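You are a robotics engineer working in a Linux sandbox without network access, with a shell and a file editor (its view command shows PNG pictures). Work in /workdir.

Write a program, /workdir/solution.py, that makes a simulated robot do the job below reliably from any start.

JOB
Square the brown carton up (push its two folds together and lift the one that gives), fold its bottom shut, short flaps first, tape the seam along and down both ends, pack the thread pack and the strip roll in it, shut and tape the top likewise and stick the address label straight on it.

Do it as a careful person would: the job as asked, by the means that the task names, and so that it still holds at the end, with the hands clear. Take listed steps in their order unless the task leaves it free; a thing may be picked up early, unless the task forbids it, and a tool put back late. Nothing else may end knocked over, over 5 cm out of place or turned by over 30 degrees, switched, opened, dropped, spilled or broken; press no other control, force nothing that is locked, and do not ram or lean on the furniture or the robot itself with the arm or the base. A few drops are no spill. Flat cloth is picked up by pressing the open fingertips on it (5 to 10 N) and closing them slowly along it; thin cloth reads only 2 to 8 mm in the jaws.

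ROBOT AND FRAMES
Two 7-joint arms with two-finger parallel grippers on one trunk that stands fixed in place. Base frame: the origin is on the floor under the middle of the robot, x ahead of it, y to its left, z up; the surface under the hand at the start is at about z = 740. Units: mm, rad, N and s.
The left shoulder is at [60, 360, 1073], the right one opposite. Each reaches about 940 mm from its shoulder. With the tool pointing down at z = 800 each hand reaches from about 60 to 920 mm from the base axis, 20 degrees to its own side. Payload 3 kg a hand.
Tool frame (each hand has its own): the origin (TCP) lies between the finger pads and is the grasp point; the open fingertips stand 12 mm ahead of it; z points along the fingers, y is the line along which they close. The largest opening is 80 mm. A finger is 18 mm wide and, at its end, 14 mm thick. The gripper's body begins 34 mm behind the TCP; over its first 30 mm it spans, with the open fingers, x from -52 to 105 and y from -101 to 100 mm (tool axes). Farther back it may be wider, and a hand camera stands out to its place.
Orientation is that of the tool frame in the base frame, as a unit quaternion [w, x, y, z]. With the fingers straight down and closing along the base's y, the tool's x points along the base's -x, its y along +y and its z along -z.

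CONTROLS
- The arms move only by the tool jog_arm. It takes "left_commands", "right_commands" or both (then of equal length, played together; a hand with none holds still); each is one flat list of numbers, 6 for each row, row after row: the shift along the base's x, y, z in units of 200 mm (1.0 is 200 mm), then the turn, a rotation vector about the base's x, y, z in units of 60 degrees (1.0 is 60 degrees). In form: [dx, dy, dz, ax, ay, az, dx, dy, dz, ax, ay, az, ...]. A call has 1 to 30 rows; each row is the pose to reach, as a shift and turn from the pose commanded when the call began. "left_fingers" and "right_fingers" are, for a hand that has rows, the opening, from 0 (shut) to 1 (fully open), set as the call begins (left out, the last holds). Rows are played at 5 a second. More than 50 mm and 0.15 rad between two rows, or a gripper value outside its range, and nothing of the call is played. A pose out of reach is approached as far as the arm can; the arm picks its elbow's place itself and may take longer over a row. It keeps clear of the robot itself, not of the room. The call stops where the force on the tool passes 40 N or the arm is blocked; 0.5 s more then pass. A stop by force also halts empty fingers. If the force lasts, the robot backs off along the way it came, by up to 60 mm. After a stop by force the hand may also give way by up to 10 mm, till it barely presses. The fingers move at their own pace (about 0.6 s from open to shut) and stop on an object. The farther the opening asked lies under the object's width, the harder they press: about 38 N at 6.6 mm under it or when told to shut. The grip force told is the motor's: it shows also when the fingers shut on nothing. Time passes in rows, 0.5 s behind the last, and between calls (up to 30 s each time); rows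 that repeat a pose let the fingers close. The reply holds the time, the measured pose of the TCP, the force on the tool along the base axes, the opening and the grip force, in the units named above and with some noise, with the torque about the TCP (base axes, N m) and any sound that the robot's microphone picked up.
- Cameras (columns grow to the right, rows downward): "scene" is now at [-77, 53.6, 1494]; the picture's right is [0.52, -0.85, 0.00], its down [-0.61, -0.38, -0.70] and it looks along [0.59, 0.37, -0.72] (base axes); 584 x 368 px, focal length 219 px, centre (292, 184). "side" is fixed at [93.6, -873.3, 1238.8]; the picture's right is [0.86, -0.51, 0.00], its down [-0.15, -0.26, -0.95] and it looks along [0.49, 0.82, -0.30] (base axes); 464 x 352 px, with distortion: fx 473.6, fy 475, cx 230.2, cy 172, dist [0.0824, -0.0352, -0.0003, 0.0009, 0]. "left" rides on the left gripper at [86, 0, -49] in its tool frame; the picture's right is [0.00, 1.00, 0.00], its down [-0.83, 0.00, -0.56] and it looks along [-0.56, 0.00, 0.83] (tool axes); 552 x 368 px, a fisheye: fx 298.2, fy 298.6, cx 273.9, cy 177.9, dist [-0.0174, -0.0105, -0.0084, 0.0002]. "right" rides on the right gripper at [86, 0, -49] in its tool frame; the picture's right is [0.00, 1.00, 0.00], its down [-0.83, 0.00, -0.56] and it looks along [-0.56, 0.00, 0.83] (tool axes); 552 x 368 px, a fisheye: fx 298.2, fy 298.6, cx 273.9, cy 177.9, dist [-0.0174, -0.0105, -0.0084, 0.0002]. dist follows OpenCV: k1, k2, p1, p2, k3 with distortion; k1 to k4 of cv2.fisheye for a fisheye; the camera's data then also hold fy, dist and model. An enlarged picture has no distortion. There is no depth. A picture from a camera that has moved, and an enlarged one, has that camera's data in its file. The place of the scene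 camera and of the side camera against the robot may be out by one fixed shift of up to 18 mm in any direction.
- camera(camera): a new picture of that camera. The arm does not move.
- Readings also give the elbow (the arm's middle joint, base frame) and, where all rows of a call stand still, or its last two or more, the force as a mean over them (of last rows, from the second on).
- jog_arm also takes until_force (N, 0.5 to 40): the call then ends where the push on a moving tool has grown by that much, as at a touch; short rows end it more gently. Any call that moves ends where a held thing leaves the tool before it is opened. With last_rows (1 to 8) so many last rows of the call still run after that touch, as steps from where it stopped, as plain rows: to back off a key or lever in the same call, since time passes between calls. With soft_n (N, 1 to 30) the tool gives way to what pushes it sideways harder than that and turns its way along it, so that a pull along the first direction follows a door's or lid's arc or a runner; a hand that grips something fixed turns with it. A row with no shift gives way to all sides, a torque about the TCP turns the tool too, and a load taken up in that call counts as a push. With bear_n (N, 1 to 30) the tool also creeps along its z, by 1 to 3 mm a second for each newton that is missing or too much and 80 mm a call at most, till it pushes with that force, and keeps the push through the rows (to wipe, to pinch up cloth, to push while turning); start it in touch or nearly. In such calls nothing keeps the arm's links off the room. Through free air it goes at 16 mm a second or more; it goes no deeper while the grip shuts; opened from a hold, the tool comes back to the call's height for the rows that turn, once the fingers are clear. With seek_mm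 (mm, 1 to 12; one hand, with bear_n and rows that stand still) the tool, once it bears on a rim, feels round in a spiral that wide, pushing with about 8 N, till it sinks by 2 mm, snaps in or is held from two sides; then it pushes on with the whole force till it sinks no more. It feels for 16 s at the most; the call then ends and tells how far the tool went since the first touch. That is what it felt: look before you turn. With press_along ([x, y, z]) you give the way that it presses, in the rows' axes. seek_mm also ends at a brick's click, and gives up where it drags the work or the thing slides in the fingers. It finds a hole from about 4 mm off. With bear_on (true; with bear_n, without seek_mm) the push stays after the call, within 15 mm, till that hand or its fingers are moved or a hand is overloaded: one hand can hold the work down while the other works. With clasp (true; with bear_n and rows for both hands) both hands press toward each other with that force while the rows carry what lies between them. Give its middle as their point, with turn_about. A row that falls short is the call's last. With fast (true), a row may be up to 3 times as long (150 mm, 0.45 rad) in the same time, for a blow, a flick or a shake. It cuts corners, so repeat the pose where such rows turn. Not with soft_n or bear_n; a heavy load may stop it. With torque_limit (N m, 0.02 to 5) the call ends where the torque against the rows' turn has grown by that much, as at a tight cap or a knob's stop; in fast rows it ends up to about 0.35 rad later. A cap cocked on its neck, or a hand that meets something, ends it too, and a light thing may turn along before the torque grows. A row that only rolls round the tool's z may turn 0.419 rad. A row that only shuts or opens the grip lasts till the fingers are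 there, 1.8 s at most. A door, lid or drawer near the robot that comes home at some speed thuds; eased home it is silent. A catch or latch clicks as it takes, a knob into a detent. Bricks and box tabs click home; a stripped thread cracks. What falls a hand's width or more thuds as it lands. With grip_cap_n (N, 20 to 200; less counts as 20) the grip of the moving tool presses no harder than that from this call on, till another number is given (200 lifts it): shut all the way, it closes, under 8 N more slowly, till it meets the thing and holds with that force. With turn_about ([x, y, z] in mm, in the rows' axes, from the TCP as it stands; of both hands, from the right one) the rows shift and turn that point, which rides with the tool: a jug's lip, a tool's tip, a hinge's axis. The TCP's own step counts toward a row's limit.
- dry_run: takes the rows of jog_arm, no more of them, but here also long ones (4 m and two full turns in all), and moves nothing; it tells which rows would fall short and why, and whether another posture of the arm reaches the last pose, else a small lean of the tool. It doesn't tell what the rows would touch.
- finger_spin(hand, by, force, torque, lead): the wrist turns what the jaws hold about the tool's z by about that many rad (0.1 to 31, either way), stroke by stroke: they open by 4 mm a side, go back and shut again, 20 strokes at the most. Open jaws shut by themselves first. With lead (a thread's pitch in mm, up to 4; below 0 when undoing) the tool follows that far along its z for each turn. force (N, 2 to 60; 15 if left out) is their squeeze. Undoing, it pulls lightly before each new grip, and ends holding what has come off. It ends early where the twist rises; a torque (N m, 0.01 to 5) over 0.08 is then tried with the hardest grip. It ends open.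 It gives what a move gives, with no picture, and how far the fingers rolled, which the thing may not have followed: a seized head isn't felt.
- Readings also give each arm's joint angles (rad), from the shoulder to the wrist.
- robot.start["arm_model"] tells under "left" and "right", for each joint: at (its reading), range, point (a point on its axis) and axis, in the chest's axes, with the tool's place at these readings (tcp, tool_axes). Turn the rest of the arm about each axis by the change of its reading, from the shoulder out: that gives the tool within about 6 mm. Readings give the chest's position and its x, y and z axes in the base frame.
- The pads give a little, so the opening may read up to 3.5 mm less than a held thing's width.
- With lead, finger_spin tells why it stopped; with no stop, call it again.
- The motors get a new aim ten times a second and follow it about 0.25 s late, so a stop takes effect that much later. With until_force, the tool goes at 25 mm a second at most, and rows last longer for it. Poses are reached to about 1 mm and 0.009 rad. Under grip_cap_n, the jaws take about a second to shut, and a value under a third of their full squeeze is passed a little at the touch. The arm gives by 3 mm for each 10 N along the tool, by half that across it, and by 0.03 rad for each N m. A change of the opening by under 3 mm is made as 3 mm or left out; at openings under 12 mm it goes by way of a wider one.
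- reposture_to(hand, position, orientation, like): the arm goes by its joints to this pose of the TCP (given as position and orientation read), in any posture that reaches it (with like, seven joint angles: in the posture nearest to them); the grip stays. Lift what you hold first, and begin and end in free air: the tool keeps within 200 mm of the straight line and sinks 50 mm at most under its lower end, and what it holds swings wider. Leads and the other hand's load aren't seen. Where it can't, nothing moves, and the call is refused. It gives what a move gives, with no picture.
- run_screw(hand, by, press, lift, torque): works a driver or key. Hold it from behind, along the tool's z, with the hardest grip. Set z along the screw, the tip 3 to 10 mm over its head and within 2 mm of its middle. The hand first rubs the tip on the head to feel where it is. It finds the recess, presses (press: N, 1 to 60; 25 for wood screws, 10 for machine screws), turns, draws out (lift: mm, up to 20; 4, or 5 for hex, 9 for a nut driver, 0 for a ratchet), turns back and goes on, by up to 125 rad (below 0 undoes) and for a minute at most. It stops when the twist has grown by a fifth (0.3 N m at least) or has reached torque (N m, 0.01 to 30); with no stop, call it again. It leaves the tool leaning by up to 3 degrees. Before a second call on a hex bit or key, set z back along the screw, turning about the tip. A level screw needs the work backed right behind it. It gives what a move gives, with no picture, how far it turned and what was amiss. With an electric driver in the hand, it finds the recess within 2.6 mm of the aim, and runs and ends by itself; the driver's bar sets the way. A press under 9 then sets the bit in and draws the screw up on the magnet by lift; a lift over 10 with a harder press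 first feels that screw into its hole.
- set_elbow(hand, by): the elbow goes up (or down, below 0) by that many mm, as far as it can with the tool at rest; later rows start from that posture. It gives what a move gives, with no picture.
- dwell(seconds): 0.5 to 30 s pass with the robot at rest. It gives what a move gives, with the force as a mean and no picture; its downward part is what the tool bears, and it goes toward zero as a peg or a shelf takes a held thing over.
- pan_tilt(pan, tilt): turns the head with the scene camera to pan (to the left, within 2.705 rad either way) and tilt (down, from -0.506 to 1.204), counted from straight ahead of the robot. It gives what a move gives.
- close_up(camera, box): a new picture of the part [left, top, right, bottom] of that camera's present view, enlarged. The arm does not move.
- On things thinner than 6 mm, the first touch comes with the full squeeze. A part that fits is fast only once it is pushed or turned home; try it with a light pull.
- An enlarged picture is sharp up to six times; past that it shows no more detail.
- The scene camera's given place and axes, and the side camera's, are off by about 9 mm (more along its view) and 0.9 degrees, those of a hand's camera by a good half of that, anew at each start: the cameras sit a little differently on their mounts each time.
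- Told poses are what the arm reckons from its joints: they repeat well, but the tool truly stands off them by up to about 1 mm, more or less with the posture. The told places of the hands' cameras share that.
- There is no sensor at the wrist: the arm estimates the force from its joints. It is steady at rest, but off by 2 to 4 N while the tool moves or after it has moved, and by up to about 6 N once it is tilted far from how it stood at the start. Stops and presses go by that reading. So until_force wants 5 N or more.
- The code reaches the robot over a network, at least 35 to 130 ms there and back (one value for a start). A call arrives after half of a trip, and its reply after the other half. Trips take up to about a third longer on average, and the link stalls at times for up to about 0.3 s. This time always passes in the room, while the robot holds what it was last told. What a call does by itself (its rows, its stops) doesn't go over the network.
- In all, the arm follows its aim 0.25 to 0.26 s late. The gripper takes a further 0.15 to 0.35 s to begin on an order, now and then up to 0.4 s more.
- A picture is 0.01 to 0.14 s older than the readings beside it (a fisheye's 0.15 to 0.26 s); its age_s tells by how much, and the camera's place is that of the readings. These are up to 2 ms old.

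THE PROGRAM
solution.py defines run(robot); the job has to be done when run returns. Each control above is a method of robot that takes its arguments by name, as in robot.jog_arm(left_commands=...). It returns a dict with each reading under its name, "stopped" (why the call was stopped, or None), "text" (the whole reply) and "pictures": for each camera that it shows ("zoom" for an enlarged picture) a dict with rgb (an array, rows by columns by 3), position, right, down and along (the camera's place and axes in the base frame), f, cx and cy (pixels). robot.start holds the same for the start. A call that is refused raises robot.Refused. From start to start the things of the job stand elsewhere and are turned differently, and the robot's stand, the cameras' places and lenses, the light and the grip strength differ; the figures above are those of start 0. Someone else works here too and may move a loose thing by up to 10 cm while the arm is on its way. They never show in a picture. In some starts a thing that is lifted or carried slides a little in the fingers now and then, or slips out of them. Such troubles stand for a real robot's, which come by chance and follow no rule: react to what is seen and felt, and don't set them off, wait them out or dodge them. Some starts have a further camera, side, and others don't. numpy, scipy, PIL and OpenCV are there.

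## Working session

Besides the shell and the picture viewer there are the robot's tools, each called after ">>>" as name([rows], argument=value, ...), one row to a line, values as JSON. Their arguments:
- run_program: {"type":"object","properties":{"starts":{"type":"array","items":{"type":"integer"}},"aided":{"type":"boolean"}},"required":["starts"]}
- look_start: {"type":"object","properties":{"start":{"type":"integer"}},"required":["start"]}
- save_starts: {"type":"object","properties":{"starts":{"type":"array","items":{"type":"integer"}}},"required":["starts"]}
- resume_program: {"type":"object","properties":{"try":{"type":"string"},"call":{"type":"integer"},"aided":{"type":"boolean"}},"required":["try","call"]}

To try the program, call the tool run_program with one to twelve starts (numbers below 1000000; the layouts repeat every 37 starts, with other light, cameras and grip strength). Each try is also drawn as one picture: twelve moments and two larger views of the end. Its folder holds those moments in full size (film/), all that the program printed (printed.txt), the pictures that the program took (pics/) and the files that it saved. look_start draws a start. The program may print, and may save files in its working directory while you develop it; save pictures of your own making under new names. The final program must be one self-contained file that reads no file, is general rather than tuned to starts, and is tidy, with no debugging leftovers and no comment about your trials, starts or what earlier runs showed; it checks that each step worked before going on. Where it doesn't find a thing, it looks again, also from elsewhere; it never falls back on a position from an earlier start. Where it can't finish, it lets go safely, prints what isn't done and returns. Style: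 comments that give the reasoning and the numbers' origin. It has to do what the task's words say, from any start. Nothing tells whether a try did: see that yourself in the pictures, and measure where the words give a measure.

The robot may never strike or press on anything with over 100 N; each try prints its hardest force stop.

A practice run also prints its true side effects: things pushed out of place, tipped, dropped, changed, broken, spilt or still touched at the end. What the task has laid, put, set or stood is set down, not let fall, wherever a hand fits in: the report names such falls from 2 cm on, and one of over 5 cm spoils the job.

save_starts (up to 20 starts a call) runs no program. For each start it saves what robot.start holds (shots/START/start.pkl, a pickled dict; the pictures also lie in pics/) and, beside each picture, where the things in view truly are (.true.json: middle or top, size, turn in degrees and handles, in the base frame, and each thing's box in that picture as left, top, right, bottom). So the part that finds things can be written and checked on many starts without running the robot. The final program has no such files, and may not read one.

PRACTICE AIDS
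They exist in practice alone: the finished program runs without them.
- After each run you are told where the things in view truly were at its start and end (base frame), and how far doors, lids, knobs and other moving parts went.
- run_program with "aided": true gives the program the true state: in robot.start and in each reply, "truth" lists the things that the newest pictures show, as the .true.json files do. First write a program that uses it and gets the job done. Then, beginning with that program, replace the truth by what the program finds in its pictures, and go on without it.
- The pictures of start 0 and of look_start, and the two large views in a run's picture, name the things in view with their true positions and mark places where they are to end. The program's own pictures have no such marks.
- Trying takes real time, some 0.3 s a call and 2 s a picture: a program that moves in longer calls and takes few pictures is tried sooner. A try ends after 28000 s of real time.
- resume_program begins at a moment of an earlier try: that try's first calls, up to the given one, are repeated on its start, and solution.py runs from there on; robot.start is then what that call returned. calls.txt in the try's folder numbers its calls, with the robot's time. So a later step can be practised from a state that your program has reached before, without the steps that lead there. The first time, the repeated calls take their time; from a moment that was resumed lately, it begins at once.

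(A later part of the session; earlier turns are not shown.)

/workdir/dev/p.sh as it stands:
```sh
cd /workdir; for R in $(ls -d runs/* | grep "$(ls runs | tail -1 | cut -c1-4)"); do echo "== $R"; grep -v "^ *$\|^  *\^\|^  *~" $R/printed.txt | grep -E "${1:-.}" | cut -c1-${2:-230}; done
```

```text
truly, at the start (base frame, mm): thread pack middle [592.0, 269.0, 765.0], turned 63.0 degrees; brown carton inside top [530.0, 75.0, 813.0], turned -151.0 degrees; strip roll middle [412.0, 242.0, 765.0], turned -154.0 degrees; address label middle [726.0, 273.0, 815.0], turned -117.0 degrees; brown carton back top flap middle [466.0, -99.0, 751.0], turned to 0.0 degrees (shut 90.0, open 0.0); brown carton back wall middle [427.0, -27.0, 751.0], turned to 178.0 degrees (shut 90.0, open 0.0); brown carton right top flap middle [438.0, -110.0, 744.0], turned to -0.0 degrees (shut 90.0, open 0.0); brown carton right wall middle [400.0, -42.0, 744.0], turned to 2.0 degrees (shut 90.0, open 0.0); brown carton front top flap middle [588.0, -31.0, 742.0], turned to 0.0 degrees (shut 90.0, open 0.0); brown carton back bottom flap middle [388.0, 44.0, 751.0], turned to 0.0 degrees (shut 90.0, open 0.0); brown carton left top flap middle [613.0, -13.0, 748.0], turned to 0.0 degrees (shut 90.0, open 0.0); brown carton right bottom flap middle [363.0, 26.0, 744.0], turned to -0.0 degrees (shut 90.0, open 0.0); brown carton left wall middle [576.0, 55.0, 748.0], turned to 2.0 degrees (shut 90.0, open 0.0); brown carton front bottom flap middle [510.0, 111.0, 742.0], turned to 0.0 degrees (shut 90.0, open 0.0); brown carton left bottom flap middle [538.0, 122.0, 748.0], turned to 0.0 degrees (shut 90.0, open 0.0); label feeder middle [749.0, 261.0, 777.0], turned -117.0 degrees
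truly, at the end (base frame, mm): brown carton middle [449.0, 133.0, 787.0], turned 0.0 degrees; thread pack middle [487.0, 71.0, 772.0], turned 0.0 degrees; brown carton inside top [449.0, 61.0, 748.0], turned 0.0 degrees; strip roll middle [407.0, 50.0, 772.0], turned 58.0 degrees; address label middle [434.0, 91.0, 835.0], turned -90.0 degrees; brown carton front top flap middle [449.0, 97.0, 833.0], turned to 90.3 degrees (shut 90.0, open 0.0); brown carton left top flap middle [383.0, 61.0, 829.0], turned to 89.9 degrees (shut 90.0, open 0.0); brown carton right top flap middle [516.0, 61.0, 829.0], turned to 89.9 degrees (shut 90.0, open 0.0); brown carton back top flap middle [450.0, 25.0, 833.0], turned to 90.2 degrees (shut 90.0, open 0.0); brown carton left wall middle [348.0, 61.0, 787.0], turned to 89.4 degrees (shut 90.0, open 0.0); brown carton right wall middle [551.0, 61.0, 787.0], turned to 89.4 degrees (shut 90.0, open 0.0); orange border strip middle [562.0, -610.0, 751.0], turned -91.0 degrees; brown carton left bottom flap middle [383.0, 61.0, 745.0], turned to 89.7 degrees (shut 90.0, open 0.0)
truly, parts that move: brown carton back top flap turns from 90 (shut) to 0 (open) degrees: 0 at the start, -97.2 to 90.3 on the way, 90.2 at the end; brown carton back wall turns from 90 (shut) to 0 (open) degrees: 178 at the start, 45.4 to 178 on the way, 90.6 at the end; brown carton right top flap turns from 90 (shut) to 0 (open) degrees: -0 at the start, -0.1 to 114.5 on the way, 89.9 at the end; brown carton right wall turns from 90 (shut) to 0 (open) degrees: 2 at the start, 2 to 134.6 on the way, 89.4 at the end; brown carton front top flap turns from 90 (shut) to 0 (open) degrees: 0 at the start, -98.1 to 90.3 on the way, 90.3 at the end; brown carton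 back bottom flap turns from 90 (shut) to 0 (open) degrees: 0 at the start, -0.2 to 90.5 on the way, 90 at the end; brown carton left top flap turns from 90 (shut) to 0 (open) degrees: 0 at the start, 0 to 109.9 on the way, 89.9 at the end; brown carton right bottom flap turns from 90 (shut) to 0 (open) degrees: -0 at the start, -0.1 to 164.4 on the way, 89.7 at the end
                                                                                                                                                                                                                                                                                                                                                                                                                                                                                                                                                                                                                                                                                                                                                                                                                                                                                                                                                                                                                                                                                                                                                                                                                                                                                                                                                                                                                                                                                                                                                                                                                                                                                                                                                                                                                                                                                                                                                                                                                                                                                                           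                                                                                                                                                                                                                                                                                                                                                                                                                                                                        END @ 746 ey 362

start 27: the program ran to its end; ended at 1189 s after 635 calls; force stops 0; side effects: none; picture: runs/090_start27/film.png
truly, at the start (base frame, mm): brown carton middle [540.0, 24.0, 742.0], turned -66.0 degrees; thread pack middle [612.0, 226.0, 765.0], turned 165.0 degrees; brown carton inside top [504.0, 8.0, 813.0], turned -66.0 degrees; strip roll middle [421.0, 191.0, 765.0], turned 92.0 degrees; address label middle [734.0, 256.0, 815.0], turned -93.0 degrees; brown carton back wall middle [597.0, -104.0, 751.0], turned to 178.0 degrees (shut 90.0, open 0.0); brown carton right wall middle [609.0, -132.0, 744.0], turned to 2.0 degrees (shut 90.0, open 0.0); brown carton back top flap middle [671.0, -71.0, 751.0], turned to 0.0 degrees (shut 90.0, open 0.0); brown carton back bottom flap middle [522.0, -137.0, 751.0], turned to 0.0 degrees (shut 90.0, open 0.0); brown carton right top flap middle [680.0, -100.0, 744.0], turned to -0.0 degrees (shut 90.0, open 0.0); brown carton right bottom flap middle [538.0, -163.0, 744.0], turned to -0.0 degrees (shut 90.0, open 0.0); brown carton front top flap middle [615.0, 57.0, 742.0], turned to 0.0 degrees (shut 90.0, open 0.0); brown carton front bottom flap middle [466.0, -8.0, 742.0], turned to 0.0 degrees (shut 90.0, open 0.0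); carton leaflet middle [871.0, -55.0, 873.0], turned -88.0 degrees; brown carton left wall middle [528.0, 52.0, 748.0], turned to 2.0 degrees (shut 90.0, open 0.0); brown carton left top flap middle [599.0, 83.0, 748.0], turned to 0.0 degrees (shut 90.0, open 0.0)
truly, at the end (base frame, mm): brown carton middle [449.0, 136.0, 787.0], turned 0.0 degrees; thread pack middle [494.0, 76.0, 772.0], turned 180.0 degrees; brown carton inside top [449.0, 65.0, 748.0], turned 0.0 degrees; strip roll middle [408.0, 54.0, 772.0], turned -58.0 degrees; address label middle [436.0, 93.0, 835.0], turned -89.0 degrees; brown carton front top flap middle [449.0, 101.0, 833.0], turned to 90.3 degrees (shut 90.0, open 0.0); brown carton left top flap middle [384.0, 65.0, 829.0], turned to 89.9 degrees (shut 90.0, open 0.0); brown carton right top flap middle [517.0, 64.0, 829.0], turned to 89.9 degrees (shut 90.0, open 0.0); brown carton back top flap middle [452.0, 28.0, 833.0], turned to 90.2 degrees (shut 90.0, open 0.0); brown carton left wall middle [349.0, 64.0, 787.0], turned to 88.6 degrees (shut 90.0, open 0.0); brown carton front bottom flap middle [449.0, 101.0, 742.0], turned to 90.0 degrees (shut 90.0, open 0.0); brown carton right wall middle [552.0, 65.0, 787.0], turned to 88.6 degrees (shut 90.0, open 0.0); red tape gun middle [691.0, -369.0, 769.0], turned -2.0 degrees; brown carton left bottom flap middle [384.0, 65.0, 745.0], turned to 89.7 degrees (shut 90.0, open 0.0); orange border strip middle [562.0, -610.0, 751.0], turned -91.0 degrees
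truly, parts that move: brown carton back wall turns from 90 (shut) to 0 (open) degrees: 178 at the start, 46.1 to 178 on the way, 91.4 at the end; brown carton right wall turns from 90 (shut) to 0 (open) degrees: 2 at the start, 2 to 133.9 on the way, 88.6 at the end; brown carton back top flap turns from 90 (shut) to 0 (open) degrees: 0 at the start, -98 to 90.3 on the way, 90.2 at the end; brown carton back bottom flap turns from 90 (shut) to 0 (open) degrees: 0 at the start, -0.1 to 90.5 on the way, 90 at the end; brown carton right top flap turns from 90 (shut) to 0 (open) degrees: -0 at the start, -0 to 112.1 on the way, 89.9 at the end; brown carton right bottom flap turns from 90 (shut) to 0 (open) degrees: -0 at the start, -0 to 167.8 on the way, 89.7 at the end; brown carton front top flap turns from 90 (shut) to 0 (open) degrees: 0 at the start, -96.9 to 90.3 on the way, 90.3 at the end; brown carton front bottom flap turns from 90 (shut) to 0 (open) degrees: 0 at the start, 0 to 90.5 on the way, 90 at the end
                                                                                                                                                                                                                                                                                                                                                                                                                                                                                                                                                                                                                                                                                                                                                                                                                                                                                                                                                                                                                                                                                                                                                                                                                                                                                                                                                                                                                   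                                                                                                                                                                                                                                                                                                                                                                                                                                                                                                                                                                                                                                                                                                                                                                                                                                                                                                                                                                                                                                                                                                                                                                END @ 635 ey 360

start 29: the program ran to its end; ended at 1266 s after 637 calls; force stops 0; side effects: none; picture: runs/090_start29/film.png
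truly, at the start (base frame, mm): brown carton middle [732.0, 55.0, 742.0], turned 158.0 degrees; thread pack middle [474.0, 316.0, 765.0], turned 138.0 degrees; brown carton inside top [746.0, 92.0, 813.0], turned 158.0 degrees; strip roll middle [669.0, 328.0, 765.0], turned 144.0 degrees; address label middle [760.0, 373.0, 815.0], turned -91.0 degrees; brown carton back top flap middle [572.0, 32.0, 751.0], turned to 0.0 degrees (shut 90.0, open 0.0); brown carton right top flap middle [545.0, 46.0, 744.0], turned to -0.0 degrees (shut 90.0, open 0.0); brown carton back wall middle [602.0, 107.0, 751.0], turned to 178.0 degrees (shut 90.0, open 0.0); brown carton right wall middle [574.0, 118.0, 744.0], turned to 2.0 degrees (shut 90.0, open 0.0); brown carton front top flap middle [702.0, -20.0, 742.0], turned to 0.0 degrees (shut 90.0, open 0.0); brown carton left top flap middle [731.0, -28.0, 748.0], turned to 0.0 degrees (shut 90.0, open 0.0); brown carton right bottom flap middle [603.0, 190.0, 744.0], turned to -0.0 degrees (shut 90.0, open 0.0); brown carton back bottom flap middle [632.0, 183.0, 751.0], turned to 0.0 degrees (shut 90.0, open 0.0); brown carton left wall middle [760.0, 44.0, 748.0], turned to 2.0 degrees (shut 90.0, open 0.0); brown carton front bottom flap middle [762.0, 131.0, 742.0], turned to 0.0 degrees (shut 90.0, open 0.0); brown carton left bottom flap middle [788.0, 116.0, 748.0], turned to 0.0 degrees (shut 90.0, open 0.0)
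truly, at the end (base frame, mm): brown carton middle [448.0, 133.0, 787.0], turned 0.0 degrees; thread pack middle [490.0, 72.0, 772.0], turned -179.0 degrees; brown carton inside top [448.0, 61.0, 748.0], turned 0.0 degrees; strip roll middle [409.0, 47.0, 772.0], turned -18.0 degrees; address label middle [433.0, 90.0, 835.0], turned -90.0 degrees; brown carton front top flap middle [448.0, 97.0, 833.0], turned to 90.3 degrees (shut 90.0, open 0.0); brown carton left top flap middle [384.0, 61.0, 829.0], turned to 89.9 degrees (shut 90.0, open 0.0); brown carton right top flap middle [516.0, 60.0, 829.0], turned to 89.9 degrees (shut 90.0, open 0.0); brown carton back top flap middle [452.0, 25.0, 833.0], turned to 90.2 degrees (shut 90.0, open 0.0); brown carton left wall middle [348.0, 60.0, 787.0], turned to 88.4 degrees (shut 90.0, open 0.0); brown carton right wall middle [552.0, 61.0, 787.0], turned to 88.4 degrees (shut 90.0, open 0.0); brown carton left bottom flap middle [384.0, 61.0, 745.0], turned to 89.7 degrees (shut 90.0, open 0.0)
truly, parts that move: brown carton back top flap turns from 90 (shut) to 0 (open) degrees: 0 at the start, -98.1 to 90.3 on the way, 90.2 at the end; brown carton right top flap turns from 90 (shut) to 0 (open) degrees: -0 at the start, -0.1 to 113.1 on the way, 89.9 at the end; brown carton back wall turns from 90 (shut) to 0 (open) degrees: 178 at the start, 45.7 to 178 on the way, 91.6 at the end; brown carton right wall turns from 90 (shut) to 0 (open) degrees: 2 at the start, 2 to 134.3 on the way, 88.4 at the end; brown carton front top flap turns from 90 (shut) to 0 (open) degrees: 0 at the start, -98.4 to 90.3 on the way, 90.3 at the end; brown carton left top flap turns from 90 (shut) to 0 (open) degrees: 0 at the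 start, 0 to 109.8 on the way, 89.9 at the end; brown carton right bottom flap turns from 90 (shut) to 0 (open) degrees: -0 at the start, -0 to 165.7 on the way, 89.9 at the end; brown carton back bottom flap turns from 90 (shut) to 0 (open) degrees: 0 at the start, 0 to 90.5 on the way, 90 at the end
                                                                                                                                                                                                                                                                                                                                                                                                                                                                                                                                                                                                                                                                                                                                                                                                                                                                                                                                                                                                                                                                                                                                                                                                                                                                                                                                                                                                                                                                                                                                                                                                                                                                                                                                                                                                                                                                                                                                                                                                                                                                                                                                                                                 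                                                                                                                                                                                                                                                                                                                                                                                                  END @ 637 ey 394

start 32: the program ran to its end; ended at 1186 s after 636 calls; force stops 0; side effects: none; picture: runs/090_start32/film.png
truly, at the start (base frame, mm): brown carton middle [725.0, 93.0, 742.0], turned -109.0 degrees; thread pack middle [754.0, 388.0, 765.0], turned 20.0 degrees; brown carton inside top [688.0, 106.0, 813.0], turned -109.0 degrees; strip roll middle [545.0, 310.0, 765.0], turned -95.0 degrees; address label middle [927.0, 294.0, 815.0], turned -86.0 degrees; brown carton back wall middle [680.0, -40.0, 751.0], turned to 178.0 degrees (shut 90.0, open 0.0); brown carton back top flap middle [757.0, -66.0, 751.0], turned to 0.0 degrees (shut 90.0, open 0.0); brown carton right bottom flap middle [597.0, -43.0, 744.0], turned to -0.0 degrees (shut 90.0, open 0.0); brown carton back bottom flap middle [603.0, -13.0, 751.0], turned to 0.0 degrees (shut 90.0, open 0.0); red tape gun middle [794.0, -326.0, 769.0], turned 12.0 degrees; brown carton front top flap middle [802.0, 67.0, 742.0], turned to 0.0 degrees (shut 90.0, open 0.0); brown carton front bottom flap middle [648.0, 119.0, 742.0], turned to 0.0 degrees (shut 90.0, open 0.0); brown carton left wall middle [735.0, 121.0, 748.0], turned to 2.0 degrees (shut 90.0, open 0.0); brown carton left top flap middle [808.0, 96.0, 748.0], turned to 0.0 degrees (shut 90.0, open 0.0); brown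 carton left bottom flap middle [662.0, 146.0, 748.0], turned to 0.0 degrees (shut 90.0, open 0.0); carton leaflet middle [1034.0, -5.0, 873.0], turned -90.0 degrees
truly, at the end (base frame, mm): brown carton middle [444.0, 135.0, 787.0], turned 0.0 degrees; thread pack middle [486.0, 73.0, 772.0], turned 1.0 degrees; brown carton inside top [444.0, 63.0, 748.0], turned 0.0 degrees; strip roll middle [403.0, 52.0, 772.0], turned 116.0 degrees; address label middle [431.0, 93.0, 835.0], turned -90.0 degrees; brown carton front top flap middle [444.0, 99.0, 833.0], turned to 90.3 degrees (shut 90.0, open 0.0); brown carton left top flap middle [379.0, 63.0, 829.0], turned to 89.9 degrees (shut 90.0, open 0.0); brown carton right top flap middle [511.0, 63.0, 829.0], turned to 89.9 degrees (shut 90.0, open 0.0); brown carton back top flap middle [446.0, 27.0, 833.0], turned to 90.2 degrees (shut 90.0, open 0.0); brown carton left wall middle [343.0, 63.0, 787.0], turned to 89.4 degrees (shut 90.0, open 0.0); brown carton front bottom flap middle [444.0, 99.0, 742.0], turned to 90.0 degrees (shut 90.0, open 0.0); brown carton right wall middle [547.0, 63.0, 787.0], turned to 89.4 degrees (shut 90.0, open 0.0); brown carton left bottom flap middle [379.0, 63.0, 745.0], turned to 89.7 degrees (shut 90.0, open 0.0)
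truly, parts that move: brown carton back wall turns from 90 (shut) to 0 (open) degrees: 178 at the start, 45.3 to 178 on the way, 90.6 at the end; brown carton back top flap turns from 90 (shut) to 0 (open) degrees: 0 at the start, -97.8 to 90.3 on the way, 90.2 at the end; brown carton right bottom flap turns from 90 (shut) to 0 (open) degrees: -0 at the start, -0 to 162.8 on the way, 89.9 at the end; brown carton back bottom flap turns from 90 (shut) to 0 (open) degrees: 0 at the start, -0.1 to 90.6 on the way, 90 at the end; brown carton front top flap turns from 90 (shut) to 0 (open) degrees: 0 at the start, -97.4 to 90.3 on the way, 90.3 at the end; brown carton front bottom flap turns from 90 (shut) to 0 (open) degrees: 0 at the start, 0 to 90.6 on the way, 90 at the end; brown carton left wall turns from 90 (shut) to 0 (open) degrees: 2 at the start, 2 to 134.7 on the way, 89.4 at the end; brown carton left top flap turns from 90 (shut) to 0 (open) degrees: 0 at the start, 0 to 108.4 on the way, 89.9 at the end
                                                                                                                                                                                                                                                                                                                                                                                                                                                                                                                                                                                                                                                                                                                                                                                                                                                                                                                                                                                                                                                                                                                                                                                                                                                                                                                                                                                                                     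                                                                                                                                                                                                                                                                                                                                                                                                                                                                                                                                                                                                                                                                                                                                                                                                                                                                                                                                                                                                                                                                                                                                                              END @ 636 ey 366

start 13: the program ran to its end; ended at 1172 s after 621 calls; force stops 0; side effects: none; picture: runs/090_start13/film.png
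truly, at the start (base frame, mm): thread pack middle [460.0, 223.0, 765.0], turned -54.0 degrees; brown carton inside top [538.0, 18.0, 813.0], turned -122.0 degrees; strip roll middle [413.0, 332.0, 765.0], turned 22.0 degrees; address label middle [726.0, 297.0, 815.0], turned -100.0 degrees; brown carton back bottom flap middle [428.0, -78.0, 751.0], turned to 0.0 degrees (shut 90.0, open 0.0); brown carton back wall middle [497.0, -121.0, 751.0], turned to 178.0 degrees (shut 90.0, open 0.0); brown carton right bottom flap middle [415.0, -105.0, 744.0], turned to -0.0 degrees (shut 90.0, open 0.0); brown carton right wall middle [481.0, -147.0, 744.0], turned to 2.0 degrees (shut 90.0, open 0.0); brown carton front bottom flap middle [503.0, 40.0, 742.0], turned to 0.0 degrees (shut 90.0, open 0.0); brown carton left bottom flap middle [522.0, 64.0, 748.0], turned to 0.0 degrees (shut 90.0, open 0.0); brown carton left wall middle [588.0, 22.0, 748.0], turned to 2.0 degrees (shut 90.0, open 0.0); brown carton back top flap middle [566.0, -165.0, 751.0], turned to 0.0 degrees (shut 90.0, open 0.0); brown carton right top flap middle [546.0, -188.0, 744.0], turned to -0.0 degrees (shut 90.0, open 0.0); brown carton front top flap middle [641.0, -47.0, 742.0], turned to 0.0 degrees (shut 90.0, open 0.0); brown carton left top flap middle [653.0, -19.0, 748.0], turned to 0.0 degrees (shut 90.0, open 0.0); red tape gun middle [523.0, -324.0, 769.0], turned -14.0 degrees
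truly, at the end (base frame, mm): brown carton middle [450.0, 132.0, 787.0], turned 1.0 degrees; thread pack middle [492.0, 72.0, 772.0], turned 2.0 degrees; brown carton inside top [452.0, 60.0, 748.0], turned 1.0 degrees; strip roll middle [410.0, 48.0, 772.0], turned -142.0 degrees; address label middle [442.0, 94.0, 835.0], turned -87.0 degrees; red tape gun middle [524.0, -324.0, 769.0], turned -14.0 degrees; brown carton front top flap middle [451.0, 97.0, 833.0], turned to 90.3 degrees (shut 90.0, open 0.0); brown carton left top flap middle [386.0, 59.0, 829.0], turned to 89.9 degrees (shut 90.0, open 0.0); brown carton right top flap middle [518.0, 62.0, 829.0], turned to 89.9 degrees (shut 90.0, open 0.0); brown carton back top flap middle [453.0, 24.0, 833.0], turned to 90.2 degrees (shut 90.0, open 0.0); brown carton left wall middle [350.0, 58.0, 787.0], turned to 89.7 degrees (shut 90.0, open 0.0); brown carton right wall middle [554.0, 62.0, 787.0], turned to 89.7 degrees (shut 90.0, open 0.0); orange border strip middle [562.0, -610.0, 751.0], turned -91.0 degrees
truly, parts that move: brown carton back bottom flap turns from 90 (shut) to 0 (open) degrees: 0 at the start, -0.1 to 90.7 on the way, 90 at the end; brown carton back wall turns from 90 (shut) to 0 (open) degrees: 178 at the start, 45.6 to 178 on the way, 90.3 at the end; brown carton right bottom flap turns from 90 (shut) to 0 (open) degrees: -0 at the start, -0 to 169.6 on the way, 89.7 at the end; brown carton right wall turns from 90 (shut) to 0 (open) degrees: 2 at the start, 2 to 134.4 on the way, 89.7 at the end; brown carton front bottom flap turns from 90 (shut) to 0 (open) degrees: 0 at the start, 0 to 90.7 on the way, 90 at the end; brown carton left bottom flap turns from 90 (shut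) to 0 (open) degrees: 0 at the start, 0 to 163.6 on the way, 89.7 at the end; brown carton left wall turns from 90 (shut) to 0 (open) degrees: 2 at the start, 2 to 134.4 on the way, 89.7 at the end; brown carton back top flap turns from 90 (shut) to 0 (open) degrees: 0 at the start, -97.7 to 90.3 on the way, 90.2 at the end
                                                                                                                                                                                                                                                                                                                                                                                                                                                                                                                                                                                                                                                                                                                                                                                                                                                                                                                                                                                                                                                                                                                                                                                                                                                                                                                                                                                                                                                                                                                                                                                                                                                                                                                                                                                                                                                                                                                                                                                                                                                                                                                                                         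                                                                                                                                                                                                                                                                                                                                                                                                                          END @ 621 ey 362
```

```bash
cd /workdir; sh dev/p.sh "FAILED|SLIP|DRAW|ELBOW|REFUSED|label \[|END|stopped" 200
```

```text
== runs/090_start13
  #5 survey address label [722. 288. -10.] 0.75862336 ||
  #47 spot address label [726.9 295.8  -9.2] lie0 tilt0 share 0.73 err [ 0.9 -1.2  0.8]
  #565 spot address label [724.6 295.9  -9.2] lie0 tilt0 share 0.69 err [-1.4 -1.1  0.8]
  #569 spot address label [726.3 297.   -9.8] lie0 tilt0 share 0.65 err [ 0.3 -0.   0.2]
  #619 label [6.9 5.  1.8] 0.9615384615384616 || C [450.0, 132.0, 787.0] y1.0 t90 bbf:90 btf:90 bw:90 fbf:90 ftf:90 lbf:89 ltf:89 lw:89 rbf:89 rtf:89 rw:89
                                                                                                                                                                                                        
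== runs/090_start14
  #5 survey address label [794. 249.  25.] 0.8519014 ||
  #47 spot address label [789.3 268.2  26.8] lie0 tilt0 share 0.79 err [ 0.3  1.2 -0.2]
FAILED tape the bottom no tape comes off the roll @ 326
                                                                                                                                                                                                        
== runs/090_start18
  #5 survey address label [743. 324. -10.] 0.7756011 ||
  #47 spot address label [711.5 310.7  -8.5] lie0 tilt0 share 0.66 err [ 0.5  0.7 -0.5]
  #417 jog_arm heard: thud | stopped in row 7 (left hand): the held thing left the tool; the commanded pose is now the measured one
  #418 SLIP left [728.5 448.5 953. ] [-0.  0. -1.] after 4.9 s
  #553 jog_arm stopped in row 12 (right hand): the held thing left the tool; the commanded pose is now the measured one
  #554 SLIP right [ 500.  -250.4  805.2] [-0.  0. -1.] after 108.3 s
  #596 spot address label [711.7 310.6  -8.5] lie0 tilt0 share 0.70 err [ 0.7  0.6 -0.5]
  #600 spot address label [712.9 311.7  -8.8] lie0 tilt0 share 0.96 err [ 1.9  1.7 -0.8]
  #650 label [-0.   1.5 -0.7] 1.0 || C [448.0, 135.0, 787.0] y0.0 t90 bbf:90 btf:90 bw:90 fbf:90 ftf:90 lbf:89 ltf:89 lw:89 rbf:89 rtf:89 rw:89
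                                                                                                                                                                                                        
== runs/090_start2
  #5 survey address label [749. 252. -25.] 0.68799216 ||
  #47 spot address label [749.8 264.2 -30.3] lie0 tilt0 share 0.66 err [ 0.8 -1.8 -0.3]
  #409 jog_arm stopped in row 4 (left hand): the held thing left the tool; the commanded pose is now the measured one
  #410 SLIP left [719.5  98.8 813.1] [ 0.  0. -1.] after 2.9 s
  #424 jog_arm stopped in row 4 (left hand): the held thing left the tool; the commanded pose is now the measured one
  #425 SLIP left [720.1 100.9 888.9] [-0.  0. -1.] after 4.2 s
  #570 jog_arm heard: thud | stopped in row 6 (right hand): the held thing left the tool; the commanded pose is now the measured one
  #571 SLIP right [ 604.  -140.2 1137.5] [-0.  1. -0.] after 99.1 s
  #586 jog_arm stopped in row 1 (right hand): the held thing left the tool; the commanded pose is now the measured one
  #587 SLIP right [ 500.  -250.1 1039.5] [ 0.  0. -1.] after 12.6 s
  #632 spot address label [749.5 264.8 -30. ] lie0 tilt0 share 0.67 err [ 0.5 -1.2 -0. ]
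  #636 spot address label [752.9 265.3 -30.6] lie0 tilt0 share 0.63 err [ 3.9 -0.7 -0.6]
  #686 label [ 1.   1.5 -0.5] 1.0 || C [450.0, 134.0, 787.0] y1.0 t90 bbf:90 btf:90 bw:90 fbf:90 ftf:90 lbf:89 ltf:89 lw:89 rbf:89 rtf:89 rw:89
                                                                                                                                                                                                        
== runs/090_start20
  #5 survey address label [731. 294. -10.] 0.69629496 ||
  #47 spot address label [732.9 291.2  -9. ] lie0 tilt0 share 0.76 err [-2.1 -0.8  1. ]
FAILED tape the top no tape comes off the roll @ 567
                                                                                                                                                                                                        
== runs/090_start21
  #5 survey address label [875. 291. -10.] 0.60358155 ||
  #51 spot address label [816.2 272.4  -5.7] lie0 tilt0 share 0.81 err [ 0.2 -0.6  0.3]
  #55 spot address label [816.5 272.1  -5.2] lie0 tilt0 share 0.82 err [ 0.5 -0.9  0.8]
  #589 spot address label [817.2 272.3  -4.9] lie0 tilt0 share 0.67 err [ 1.2 -0.7  1.1]
  #593 spot address label [815.8 274.6  -6.2] lie0 tilt0 share 0.80 err [-0.2  1.6 -0.2]
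  #643 label [-0.3  1.9 -0.2] 1.0 || C [448.0, 136.0, 787.0] y1.0 t90 bbf:90 btf:90 bw:90 fbf:90 ftf:90 lbf:89 ltf:89 lw:89 rtf:89
                                                                                                                                                                                                        
== runs/090_start22
  #5 survey address label [833. 360.  10.] 0.87185156 ||
  #47 spot address label [815.2 360.3   8.9] lie0 tilt0 share 0.65 err [ 0.2 -0.7 -0.1]
  #542 spot address label [814.8 361.2   9.1] lie0 tilt0 share 0.70 err [-0.2  0.2  0.1]
  #546 spot address label [817.3 361.5   9.2] lie0 tilt0 share 0.91 err [2.3 0.5 0.2]
  #596 label [ 0.1  0.5 -0.5] 0.990909090909091 || C [448.0, 135.0, 787.0] y0.0 t90 bbf:90 btf:90 bw:91 fbf:90 ftf:90 lbf:89 ltf:89 lw:88 rbf:89 rtf:89 rw:88
                                                                                                                                                                                                        
== runs/090_start25
  #5 survey address label [785. 282.  35.] 0.7433929 ||
  #47 spot address label [764.6 257.1  32.3] lie0 tilt0 share 0.55 err [1.6 3.1 0.3]
  #414 DRAW thread pack [651.9 188.7 -89.3] || C [451.0, 133.0, 787.0] y-1.0 t90 bbf:90 btf:-53 bw:90 fbf:90 ftf:-53 ltf:0 rbf:91 rtf:0 rw:89
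  #422 DRAW thread pack [637.7 152.9 -90.9] || C [451.0, 133.0, 787.0] y-1.0 t90 bbf:90 btf:-53 bw:90 fbf:90 ftf:-53 ltf:0 lw:89 rbf:91 rtf:0 rw:89
  #430 DRAW thread pack [658.9 118.6 -90.1] || C [451.0, 133.0, 787.0] y-1.0 t90 bbf:90 btf:-53 bw:90 fbf:90 ftf:-53 ltf:0 rbf:91 rtf:0 rw:89
  #438 DRAW thread pack [659.   75.8 -88.1] || C [451.0, 133.0, 787.0] y-1.0 t90 bbf:90 btf:-53 bw:90 fbf:90 ftf:-53 ltf:0 rbf:91 rtf:0 rw:89
  #648 spot address label [762.9 257.2  31.9] lie0 tilt0 share 0.72 err [-0.1  3.2 -0.1]
  #652 spot address label [764.4 257.4  32.2] lie0 tilt0 share 0.57 err [1.4 3.4 0.2]
  #702 label [1.3 0.4 1.4] 1.0 || C [448.0, 133.0, 787.0] y0.0 t90 bbf:90 btf:90 bw:90 fbf:90 ftf:90 lbf:89 ltf:89 lw:89 rbf:89 rtf:89 rw:89
                                                                                                                                                                                                        
== runs/090_start26
  #5 survey address label [767. 282. -25.] 0.7769603 ||
  #51 spot address label [727.6 273.4 -26.8] lie0 tilt0 share 0.89 err [1.6 0.4 0.2]
  #55 spot address label [727.6 273.1 -26.9] lie0 tilt0 share 0.87 err [1.6 0.1 0.1]
  #325 jog_arm stopped in row 18 (right hand): the held thing left the tool; the commanded pose is now the measured one
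  #326 SLIP right [ 500.1 -379.7  966. ] [0. 1. 0.] after 13.1 s
  #366 jog_arm stopped in row 9 (right hand): the held thing left the tool; the commanded pose is now the measured one
  #367 SLIP right [ 499.7 -249.4  805.4] [ 0. -0. -1.] after 12.9 s
  #672 spot address label [725.8 273.2 -26.8] lie0 tilt0 share 0.66 err [-0.2  0.2  0.2]
  #676 spot address label [731.7 272.4 -27.3] lie0 tilt0 share 0.73 err [ 5.7 -0.6 -0.3]
  #681 spot address label [725.8 273.3 -27. ] lie0 tilt0 share 0.62 err [-0.2  0.3  0. ]
  #685 spot address label [732.2 272.3 -27.4] lie0 tilt0 share 0.70 err [ 6.2 -0.7 -0.4]
  #690 spot address label [725.6 273.3 -26.9] lie0 tilt0 share 0.66 err [-0.4  0.3  0.1]
  #694 spot address label [732.  272.3 -27.1] lie0 tilt0 share 0.67 err [ 6.  -0.7 -0.1]
  #744 label [ 1.9  0.7 -0.6] 1.0 || C [449.0, 133.0, 787.0] y0.0 t90 bbf:90 btf:90 bw:90 fbf:90 ftf:90 lbf:89 ltf:89 lw:89 rbf:89 rtf:89 rw:89
                                                                                                                                                                                                        
== runs/090_start27
  #5 survey address label [761. 291.   0.] 0.6000067 ||
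  #55 spot address label [732.5 259.6  -4.3] lie0 tilt0 share 0.85 err [-1.5  3.6 -1.3]
  #59 spot address label [732.9 259.2  -4. ] lie0 tilt0 share 0.93 err [-1.1  3.2 -1. ]
  #579 spot address label [732.9 259.2  -3.7] lie0 tilt0 share 0.77 err [-1.1  3.2 -0.7]
  #583 spot address label [737.5 257.7  -4. ] lie0 tilt0 share 0.95 err [ 3.5  1.7 -1. ]
  #633 label [ 2.1  1.  -0.2] 1.0 || C [449.0, 136.0, 787.0] y0.0 t90 bbf:90 btf:90 bw:91 fbf:90 ftf:90 lbf:89 ltf:89 lw:88 rbf:89 rtf:89 rw:88
                                                                                                                                                                                                        
== runs/090_start29
  #5 survey address label [746. 393.   0.] 0.8810108 ||
  #47 spot address label [760.6 372.4  -0.2] lie0 tilt0 share 0.95 err [ 0.6 -0.6  0.8]
  #581 spot address label [759.2 373.2  -0.3] lie0 tilt0 share 0.92 err [-0.8  0.2  0.7]
  #585 spot address label [761.2 374.   -0.9] lie0 tilt0 share 0.91 err [1.2 1.  0.1]
  #635 label [ 0.9  1.1 -0.1] 0.9902912621359223 || C [448.0, 133.0, 787.0] y0.0 t90 bbf:90 btf:90 bw:91 ftf:90 lbf:89 ltf:89 lw:88 rtf:89
                                                                                                                                                                                                        
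== runs/090_start32
  #5 survey address label [929. 309.   5.] 0.79331255 ||
  #47 spot address label [925.9 293.8   4.3] lie0 tilt0 share 0.96 err [-1.1 -0.2  0.3]
  #76 jog_arm heard: thud | stopped in row 6 (left hand): the held thing left the tool; the commanded pose is now the measured one
  #77 SLIP left [544.1 404.6 841.6] [-0.  0. -1.] after 8.9 s
  #94 ELBOW [361.0, 402.9, 1191.9] [653.6, 115.0, 763.4]
  #410 jog_arm stopped in row 4 (left hand): the held thing left the tool; the commanded pose is now the measured one
  #411 SLIP left [538.6 401.5 813.2] [ 0. -0. -1.] after 2.9 s
  #486 jog_arm stopped in row 13 (right hand): the held thing left the tool; the commanded pose is now the measured one
  #487 SLIP right [ 499.8 -250.   805. ] [-0. -0. -1.] after 6.9 s
  #580 spot address label [925.4 294.8   4.2] lie0 tilt0 share 0.97 err [-1.6  0.8  0.2]
  #584 spot address label [928.7 294.8   4. ] lie0 tilt0 share 0.93 err [ 1.7  0.8 -0. ]
  #634 label [2.1 1.2 0.4] 1.0 || C [444.0, 135.0, 787.0] y0.0 t90 bbf:90 btf:90 bw:90 fbf:90 ftf:90 lbf:89 ltf:89 lw:89
                                                                                                                                                                                                        
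```

```bash
cd /workdir; for s in 14 20 18; do echo "== $s"; grep -E " roll | seat | hold |heard|tape \[" runs/090_start$s/printed.txt | grep -v spot | cut -c1-190 | sed 's/|| C//' | tail -$([ $s = 20 ] && echo 52 || echo 24); done
```

```text
== 14
  #5 survey strip roll [539. 372.   0.] 0.6599679 ||
  #301 seat 164.7 124.325  [452.0, 133.0, 856.0] y-180.0 t90 fbf:49 lbf:96 rbf:90 rw:88
  #306 seat 173.9 121.025  [452.0, 133.0, 856.0] y-180.0 t90 bbf:49 bw:91 fbf:49 ftf:0 lbf:96 ltf:0 lw:88 rbf:90 rtf:0 rw:88
  #309 hold [-3.6  1.7 19. ]  [452.0, 132.0, 856.0] y-180.0 t90
  #312 roll (112.0, -42, -22) [-3.7  0.3  2.1] shift 4.0 L 178.0 [ 2.8 -5.9 -3.6] -0.63 22.1 0  [452.0, 131.0, 856.0] y-180.0 t90
  #313 roll (112.0, -42, -22) [-3.5 -0.6  3.2] shift 0.3 L 178.0 [ 3.9 -5.7 -3.7] -0.76 22.3 0  [452.0, 131.0, 856.0] y-180.0 t90
  #314 roll (112.0, -42, -22) [ 0.1 -0.3  0.8] shift -3.3 L 178.0 [ 4.2 -5.4 -3.5] -0.8 22.7 0  [452.0, 131.0, 856.0] y-180.0 t90
  #315 roll (112.0, -22, -22) [ 1.  -0.7 -1.3] shift -3.1 L 178.0 [ 2.3 -5.4 -5.5] -0.77 22.9 0  [452.0, 131.0, 856.0] y-180.0 t90
  #316 roll (112.0, -3, -22) [ 0.2 -0.6 -0.9] shift -2.6 L 178.0 [ 1.4 -5.6 -4.9] -0.62 22.9 0  [452.0, 132.0, 856.0] y-180.0 t90
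  #317 roll (92, 18, -15) [-0.6 -0.4  0.2] shift -2.6 L 178.0 [-1.8 -4.4 -4.5] -0.2 22.1 0  [452.0, 132.0, 856.0] y-180.0 t90
  #318 roll (75, 12, -15) [-2.7  1.7  2.5] shift -2.6 L 178.0 [-0.1 -5.1  3.1] 0.22 22.7 0  [452.0, 132.0, 856.0] y-180.0 t90
  #322 roll (55, 12, 5) [-6.9  1.6  1.6] shift -2.6 L 178.0 [-0.2 -4.4  5.1] 0.06 23.1 0  [452.0, 133.0, 856.0] y-180.0 t90
  #323 roll (10, 12, 12) [ 0.5  2.  -0.6] shift -3.0 L 178.9 [ 0.4 -5.1  1.5] -0.18 22.1 0  [452.0, 133.0, 856.0] y-180.0 t90
  #324 roll (-40, 12, 12) [ 0.8  1.2 -0. ] shift -2.9 L 178.6 [ 0.3 -4.4  1.8] -0.25 22.1 0  [452.0, 133.0, 856.0] y-180.0 t90
  #325 roll (-70, 12, 25) [-1.9  2.  -1. ] shift -2.9 L 178.6 [ 0.5 -4.1  1.4] -0.44 22.1 0  [452.0, 133.0, 856.0] y-180.0 t90
  #326 roll (-90, 12, 42) [-3.5 -0.4 -2.7] shift -2.9 L 178.6 [-1.6 -5.4 -2.2] -0.21 22.1 0  [452.0, 133.0, 856.0] y-180.0 t90
FAILED tape the bottom no tape comes off the roll @ 326
== 20
  #5 survey strip roll [449. 276.   0.] 0.56068206 ||
  #328 seat 152.725 116.275  [449.0, 131.0, 856.0] y-180.0 t90 bbf:48 btf:0 bw:90 fbf:49 lbf:96 ltf:0 lw:89 rbf:89
  #333 seat 149.65 113.95  [449.0, 131.0, 856.0] y-180.0 t90 bbf:48 bw:90 fbf:49 ftf:0 lbf:96 lw:89 rbf:89 rtf:0 rw:89
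  #336 hold [-2.  -1.6 18.2]  [449.0, 131.0, 856.0] y-180.0 t90
  #339 roll (112.0, -42, -22) [-3.1 -0.3  2.9] shift 4.0 L 178.0 [ 3.2  0.6 -2.3] -0.82 22.1 1  [449.0, 131.0, 856.0] y-180.0 t90
  #340 roll (112.0, -42, -22) [-1.2 -0.9  1.3] shift 0.9 L 178.0 [ 2.9 -0.7 -2.3] -0.84 22.4 1  [449.0, 131.0, 856.0] y-180.0 t90
  #341 roll (112.0, -42, -22) [-1.4 -0.7  1. ] shift -0.3 L 178.0 [ 3.6 -0.6 -2.7] -0.86 22.4 1  [449.0, 131.0, 856.0] y-180.0 t90
  #342 roll (112.0, -42, -22) [-0.5 -0.6  0.8] shift -1.7 L 178.0 [ 3.6 -0.5 -2.6] -0.84 22.4 1  [449.0, 131.0, 856.0] y-180.0 t90
  #343 roll (112.0, -22, -22) [ 0.7 -1.5 -0.8] shift -2.2 L 178.0 [ 2.8 -0.9 -2.3] -0.74 22.7 2  [449.0, 131.0, 856.0] y-180.0 t90
  #344 roll (112.0, -3, -22) [ 0.5 -0.9 -0.5] shift -1.8 L 178.0 [ 2.9 -1.7 -3.6] -0.66 22.7 3  [449.0, 131.0, 856.0] y-180.0 t90
  #345 roll (92, 18, -15) [-1.3 -0.1  0.3] shift -1.8 L 178.0 [-0.2  0.1 -2.9] 0.16 22.1 3  [449.0, 131.0, 856.0] y-180.0 t90
  #346 roll (75, 12, -15) [1.5 0.6 2. ] shift -1.8 L 178.0 [ 1.1 -0.1  5.6] 0.51 22.1 4  [449.0, 131.0, 856.0] y-180.0 t90
  #350 roll (55, 12, 5) [1.6 0.4 0.3] shift -1.8 L 178.0 [-1.8 -0.8  5.6] 0.2 22.1 1  [449.0, 131.0, 856.0] y-180.0 t90
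  #351 roll (10, 12, 12) [ 0.5  0.4 -0.5] shift -1.9 L 178.2 [ 0.3 -0.3  3.7] -0.11 22.1 3  [449.0, 131.0, 856.0] y-180.0 t90
  #352 roll (-40, 12, 12) [0.9 0.4 0.2] shift -1.8 L 177.9 [0.9 0.  5.4] -0.13 22.1 5  [449.0, 131.0, 856.0] y-180.0 t90
  #353 roll (-70, 12, 25) [-0.9  1.  -1.3] shift -1.8 L 178.1 [-0.3  0.1  4.5] -0.29 22.1 7  [449.0, 131.0, 856.0] y-180.0 t90
  #354 roll (-90, 12, 42) [-3.2  0.  -2.9] shift -1.8 L 178.1 [-0.2 -0.1  0.4] -0.36 21.8 8  [449.0, 131.0, 856.0] y-180.0 t90
  #357 hold [-2.3  2.9 13.3]  [449.0, 130.0, 856.0] y-180.0 t90
  #358 roll (-101, 12, 45) [-3.6 -0.8 -3.4] shift -1.8 L 178.1 [ 0.1 -0.4 -3.1] -0.02 22.1 8  [450.0, 130.0, 857.0] y-180.0 t90
  #360 roll (-122, -13, 62) [-0.9  0.4 -0.7] shift -1.8 L 178.1 [-1.3 -1.4 -3.1] 0.15 22.1 8  [450.0, 130.0, 857.0] y-180.0 t90
  #361 roll (-112.0, -13, 62) [ 1.7 -0.4  2.3] shift -3.8 L 178.1 [-6.9 -0.5 -2.1] 0.54 22.1 9  [450.0, 130.0, 857.0] y-180.0 t90
  #362 roll (-112.0, -13, 62) [ 0.9 -0.2  0.6] shift -2.1 L 178.1 [-8.  -0.7 -2.4] 0.65 22.4 9  [450.0, 130.0, 858.0] y-180.0 t90
  #363 roll (-112.0, -28, 56) [-0.6  0.6 -1. ] shift -1.2 L 178.1 [-5.6 -0.5 -3.2] 0.67 22.7 10  [450.0, 130.0, 857.0] y-180.0 t90
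  #364 roll (-112.0, -42, 50) [-0.3 -0.4 -1. ] shift -1.5 L 178.1 [-4.4 -1.2 -3. ] 0.61 22.7 11  [450.0, 130.0, 857.0] y-180.0 t90
  #365 roll (-112.0, -42, 46) [-0.3 -1.1 -0.1] shift -1.6 L 178.1 [-2.2 -0.8 -3.5] 0.3 22.7 0  [450.0, 130.0, 857.0] y-180.0 t90
  #366 jog_arm heard: snap
  #366 roll (-112.0, -42, 42) [-0.2  0.4 -0.4] shift -1.6 L 178.1 [-3.2 -0.2 -3.8] 0.24 22.7 0  [450.0, 130.0, 857.0] y-180.0 t90
  #367 roll (-137.0, -42, 42) [ 0.5 -0.5  0.5] shift -1.6 L 178.1 [-0.5 -1.  -3.2] 0.2 22.7 0  [450.0, 130.0, 857.0] y-180.0 t90
  #393 tape [[19 18 20 17 17 15 16 18 14 16 13 13 15 15 16 16 17 15 17 18]] ||
  #393 tape [[15 12 14 13 12 11 10 10 12 12 10]] ||
  #395 tape [[16 17 17 18 18 16 18 17 17 19 19 18 17 16 19 18 18 18 20 19]] ||
  #395 tape [[11 12 13 13 13 11 12 13 13 13 12]] ||
STEP 9 pack the strip roll @ 468 t=859 ey 360
  #542 seat 178.15 127.9  [442.0, 133.0, 787.0] y1.0 t90 bbf:90 btf:48 bw:90 ftf:48 ltf:86 rtf:86 rw:89
  #547 seat 173.875 123.775  [442.0, 133.0, 787.0] y1.0 t90 btf:48 bw:90 fbf:90 ftf:48 lbf:89 ltf:86 lw:89 rtf:86 rw:89
  #550 hold [-0.8  1.2 21. ]  [442.0, 133.0, 787.0] y1.0 t90
  #553 roll (112.0, -42, -22) [-3.1 -0.7  2.5] shift 4.0 L 178.0 [ 2.7  0.2 -1.6] -0.63 22.1 0  [442.0, 133.0, 787.0] y1.0 t90
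  #554 roll (112.0, -42, -22) [-1.9 -0.4  2.2] shift 0.9 L 178.0 [ 4.2  0.  -2.7] -0.77 22.1 0  [442.0, 133.0, 787.0] y1.0 t90
  #555 roll (112.0, -42, -22) [-0.4 -0.5  1.6] shift -1.0 L 178.0 [ 4.2  1.1 -2.1] -0.8 22.4 0  [442.0, 133.0, 787.0] y1.0 t90
  #556 roll (112.0, -22, -22) [-1.6 -0.6  1.3] shift -1.4 L 178.0 [ 3.7 -0.3 -3.6] -0.81 22.4 0  [442.0, 133.0, 787.0] y1.0 t90
  #557 roll (112.0, -3, -22) [-0.8 -0.9  1.6] shift -2.1 L 178.0 [ 3.6 -0.5 -3.7] -0.7 22.4 0  [442.0, 133.0, 787.0] y1.0 t90
  #558 roll (92, 18, -15) [-0.6 -0.4  0.5] shift -2.1 L 178.0 [-0.5 -0.6 -3.4] 0.02 22.1 0  [442.0, 133.0, 787.0] y1.0 t90
  #559 roll (75, 12, -15) [1.7 1.6 1.7] shift -2.1 L 178.0 [-0.2 -0.3  7.2] 0.46 22.1 0  [442.0, 133.0, 787.0] y1.0 t90
  #563 roll (55, 12, 5) [0.8 1.2 0.5] shift -2.1 L 178.0 [-1.  -1.2  6.5] 0.09 22.1 0  [442.0, 133.0, 787.0] y1.0 t90
  #564 roll (10, 12, 12) [ 0.2  0.1 -0.4] shift -2.3 L 178.3 [-0.1 -0.8  4.3] -0.01 22.1 0  [442.0, 133.0, 787.0] y1.0 t90
  #565 roll (-40, 12, 12) [0.8 0.7 0. ] shift -2.2 L 178.1 [ 0.8 -0.3  3.8] -0.14 22.1 0  [442.0, 133.0, 787.0] y1.0 t90
  #566 roll (-70, 12, 25) [-1.6 -0.1 -1.3] shift -2.2 L 178.1 [ 0.3 -0.3  4.2] -0.3 22.1 0  [442.0, 133.0, 787.0] y1.0 t90
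  #567 roll (-90, 12, 42) [-2.8 -0.4 -2.5] shift -2.2 L 178.1 [-0.8 -1.9  1.3] -0.06 21.8 0  [442.0, 133.0, 787.0] y1.0 t90
FAILED tape the top no tape comes off the roll @ 567
== 18
  #519 roll (112.0, -22, -22) [-0.4  0.1  0.1] shift -0.7 L 178.0 [ 2.9  0.1 -4.3] -0.57 22.5 2  [448.0, 134.0, 787.0] y0.0 t90
  #520 roll (112.0, -3, -22) [-0.3 -0.2  1.1] shift -0.9 L 178.0 [ 4.9  0.4 -5. ] -0.42 22.5 3  [448.0, 134.0, 787.0] y0.0 t90
  #521 roll (92, 18, -15) [-0.3 -0.6  0.1] shift -0.9 L 178.0 [ 0.8  0.2 -5.2] 0.04 22.0 3  [448.0, 134.0, 787.0] y0.0 t90
  #522 roll (75, 12, -15) [2.  0.5 1.8] shift -0.9 L 178.0 [2.2 0.8 6. ] 0.58 22.0 5  [448.0, 134.0, 787.0] y0.0 t90
  #526 roll (55, 12, 5) [1.5 1.4 0.4] shift -0.9 L 178.0 [1.8 0.5 3.4] 0.2 22.2 1  [448.0, 134.0, 787.0] y0.0 t90
  #527 roll (10, 12, 12) [1.  0.3 0.1] shift -1.0 L 178.2 [ 2.8 -0.2  2.2] -0.07 22.0 3  [448.0, 134.0, 787.0] y0.0 t90
  #528 roll (-40, 12, 12) [ 0.9  1.1 -0.2] shift -1.0 L 178.3 [ 0.8 -1.8  2.5] 0.03 22.0 5  [448.0, 134.0, 787.0] y0.0 t90
  #529 roll (-70, 12, 25) [-1.9  0.1 -1.1] shift -1.0 L 178.2 [ 0.1 -0.1  2.3] -0.15 22.0 7  [448.0, 134.0, 787.0] y0.0 t90
  #530 roll (-90, 12, 42) [-2.3  0.  -2.8] shift -1.0 L 178.2 [ 0.5 -0.7  0.3] -0.11 22.0 8  [448.0, 134.0, 787.0] y0.0 t90 btf:90 bw:90 fbf:90 ftf:90 lbf:89 ltf:90 lw:89 rtf:90 rw:89
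  #533 hold [-5.4  4.3 15.7]  [448.0, 134.0, 787.0] y0.0 t90
  #534 roll (-101, 12, 45) [-4.8  1.1 -4.1] shift -1.0 L 178.2 [-1.6 -0.2  0.4] -0.08 22.0 8  [448.0, 134.0, 787.0] y0.0 t90
  #536 roll (-122, -13, 62) [-0.3 -0.3  0.1] shift -1.0 L 178.2 [ 0.4  0.4 -5. ] 0.28 22.0 8  [449.0, 134.0, 787.0] y0.0 t90
  #537 roll (-112.0, -13, 62) [-1.   0.4 -0.6] shift -3.0 L 178.2 [-3.7  0.7 -4.3] 0.76 22.5 9  [450.0, 134.0, 787.0] y0.0 t90
  #538 roll (-112.0, -13, 62) [-0.   0.4 -0.6] shift -4.0 L 178.2 [-2.8  0.9 -4.9] 0.74 22.5 9  [450.0, 134.0, 787.0] y0.0 t90
  #539 roll (-112.0, -28, 56) [0.  0.3 0.7] shift -4.0 L 178.2 [-4.2 -0.2 -4.2] 0.81 22.5 10  [450.0, 134.0, 787.0] y0.0 t90
  #540 roll (-112.0, -42, 50) [0.8 0.1 0.1] shift -4.0 L 178.2 [-2.8  0.1 -5.3] 0.83 22.5 10  [450.0, 134.0, 787.0] y0.0 t90
  #541 roll (-112.0, -42, 46) [ 0.6 -0.4  0.3] shift -3.6 L 178.2 [-2.   0.1 -5.1] 0.69 22.5 0  [450.0, 134.0, 787.0] y0.0 t90
  #542 jog_arm heard: snap
  #542 roll (-112.0, -42, 42) [0.5 0.6 0.4] shift -3.6 L 178.2 [-4.5  0.9 -5.6] 0.74 22.5 0  [450.0, 134.0, 787.0] y0.0 t90
  #543 roll (-137.0, -42, 42) [ 1.2 -0.1  0.8] shift -3.6 L 178.2 [ 1.1  0.5 -5.8] 0.37 22.5 0  [450.0, 134.0, 787.0] y0.0 t90
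  #587 tape [[15 14 16 19 21 21 22 21 22 22 20 21 21 18 22 21 21 22 19 22]] ||
  #587 tape [[12 13 15 16 16 15 15 16 17 15 13]] ||
  #589 tape [[19 20 21 20 21 21 20 20 20 20 20 20 21 20 22 20 20 22 22 24]] ||
  #589 tape [[18 19 18 17 16 18 17 17 15 18 19]] ||
```

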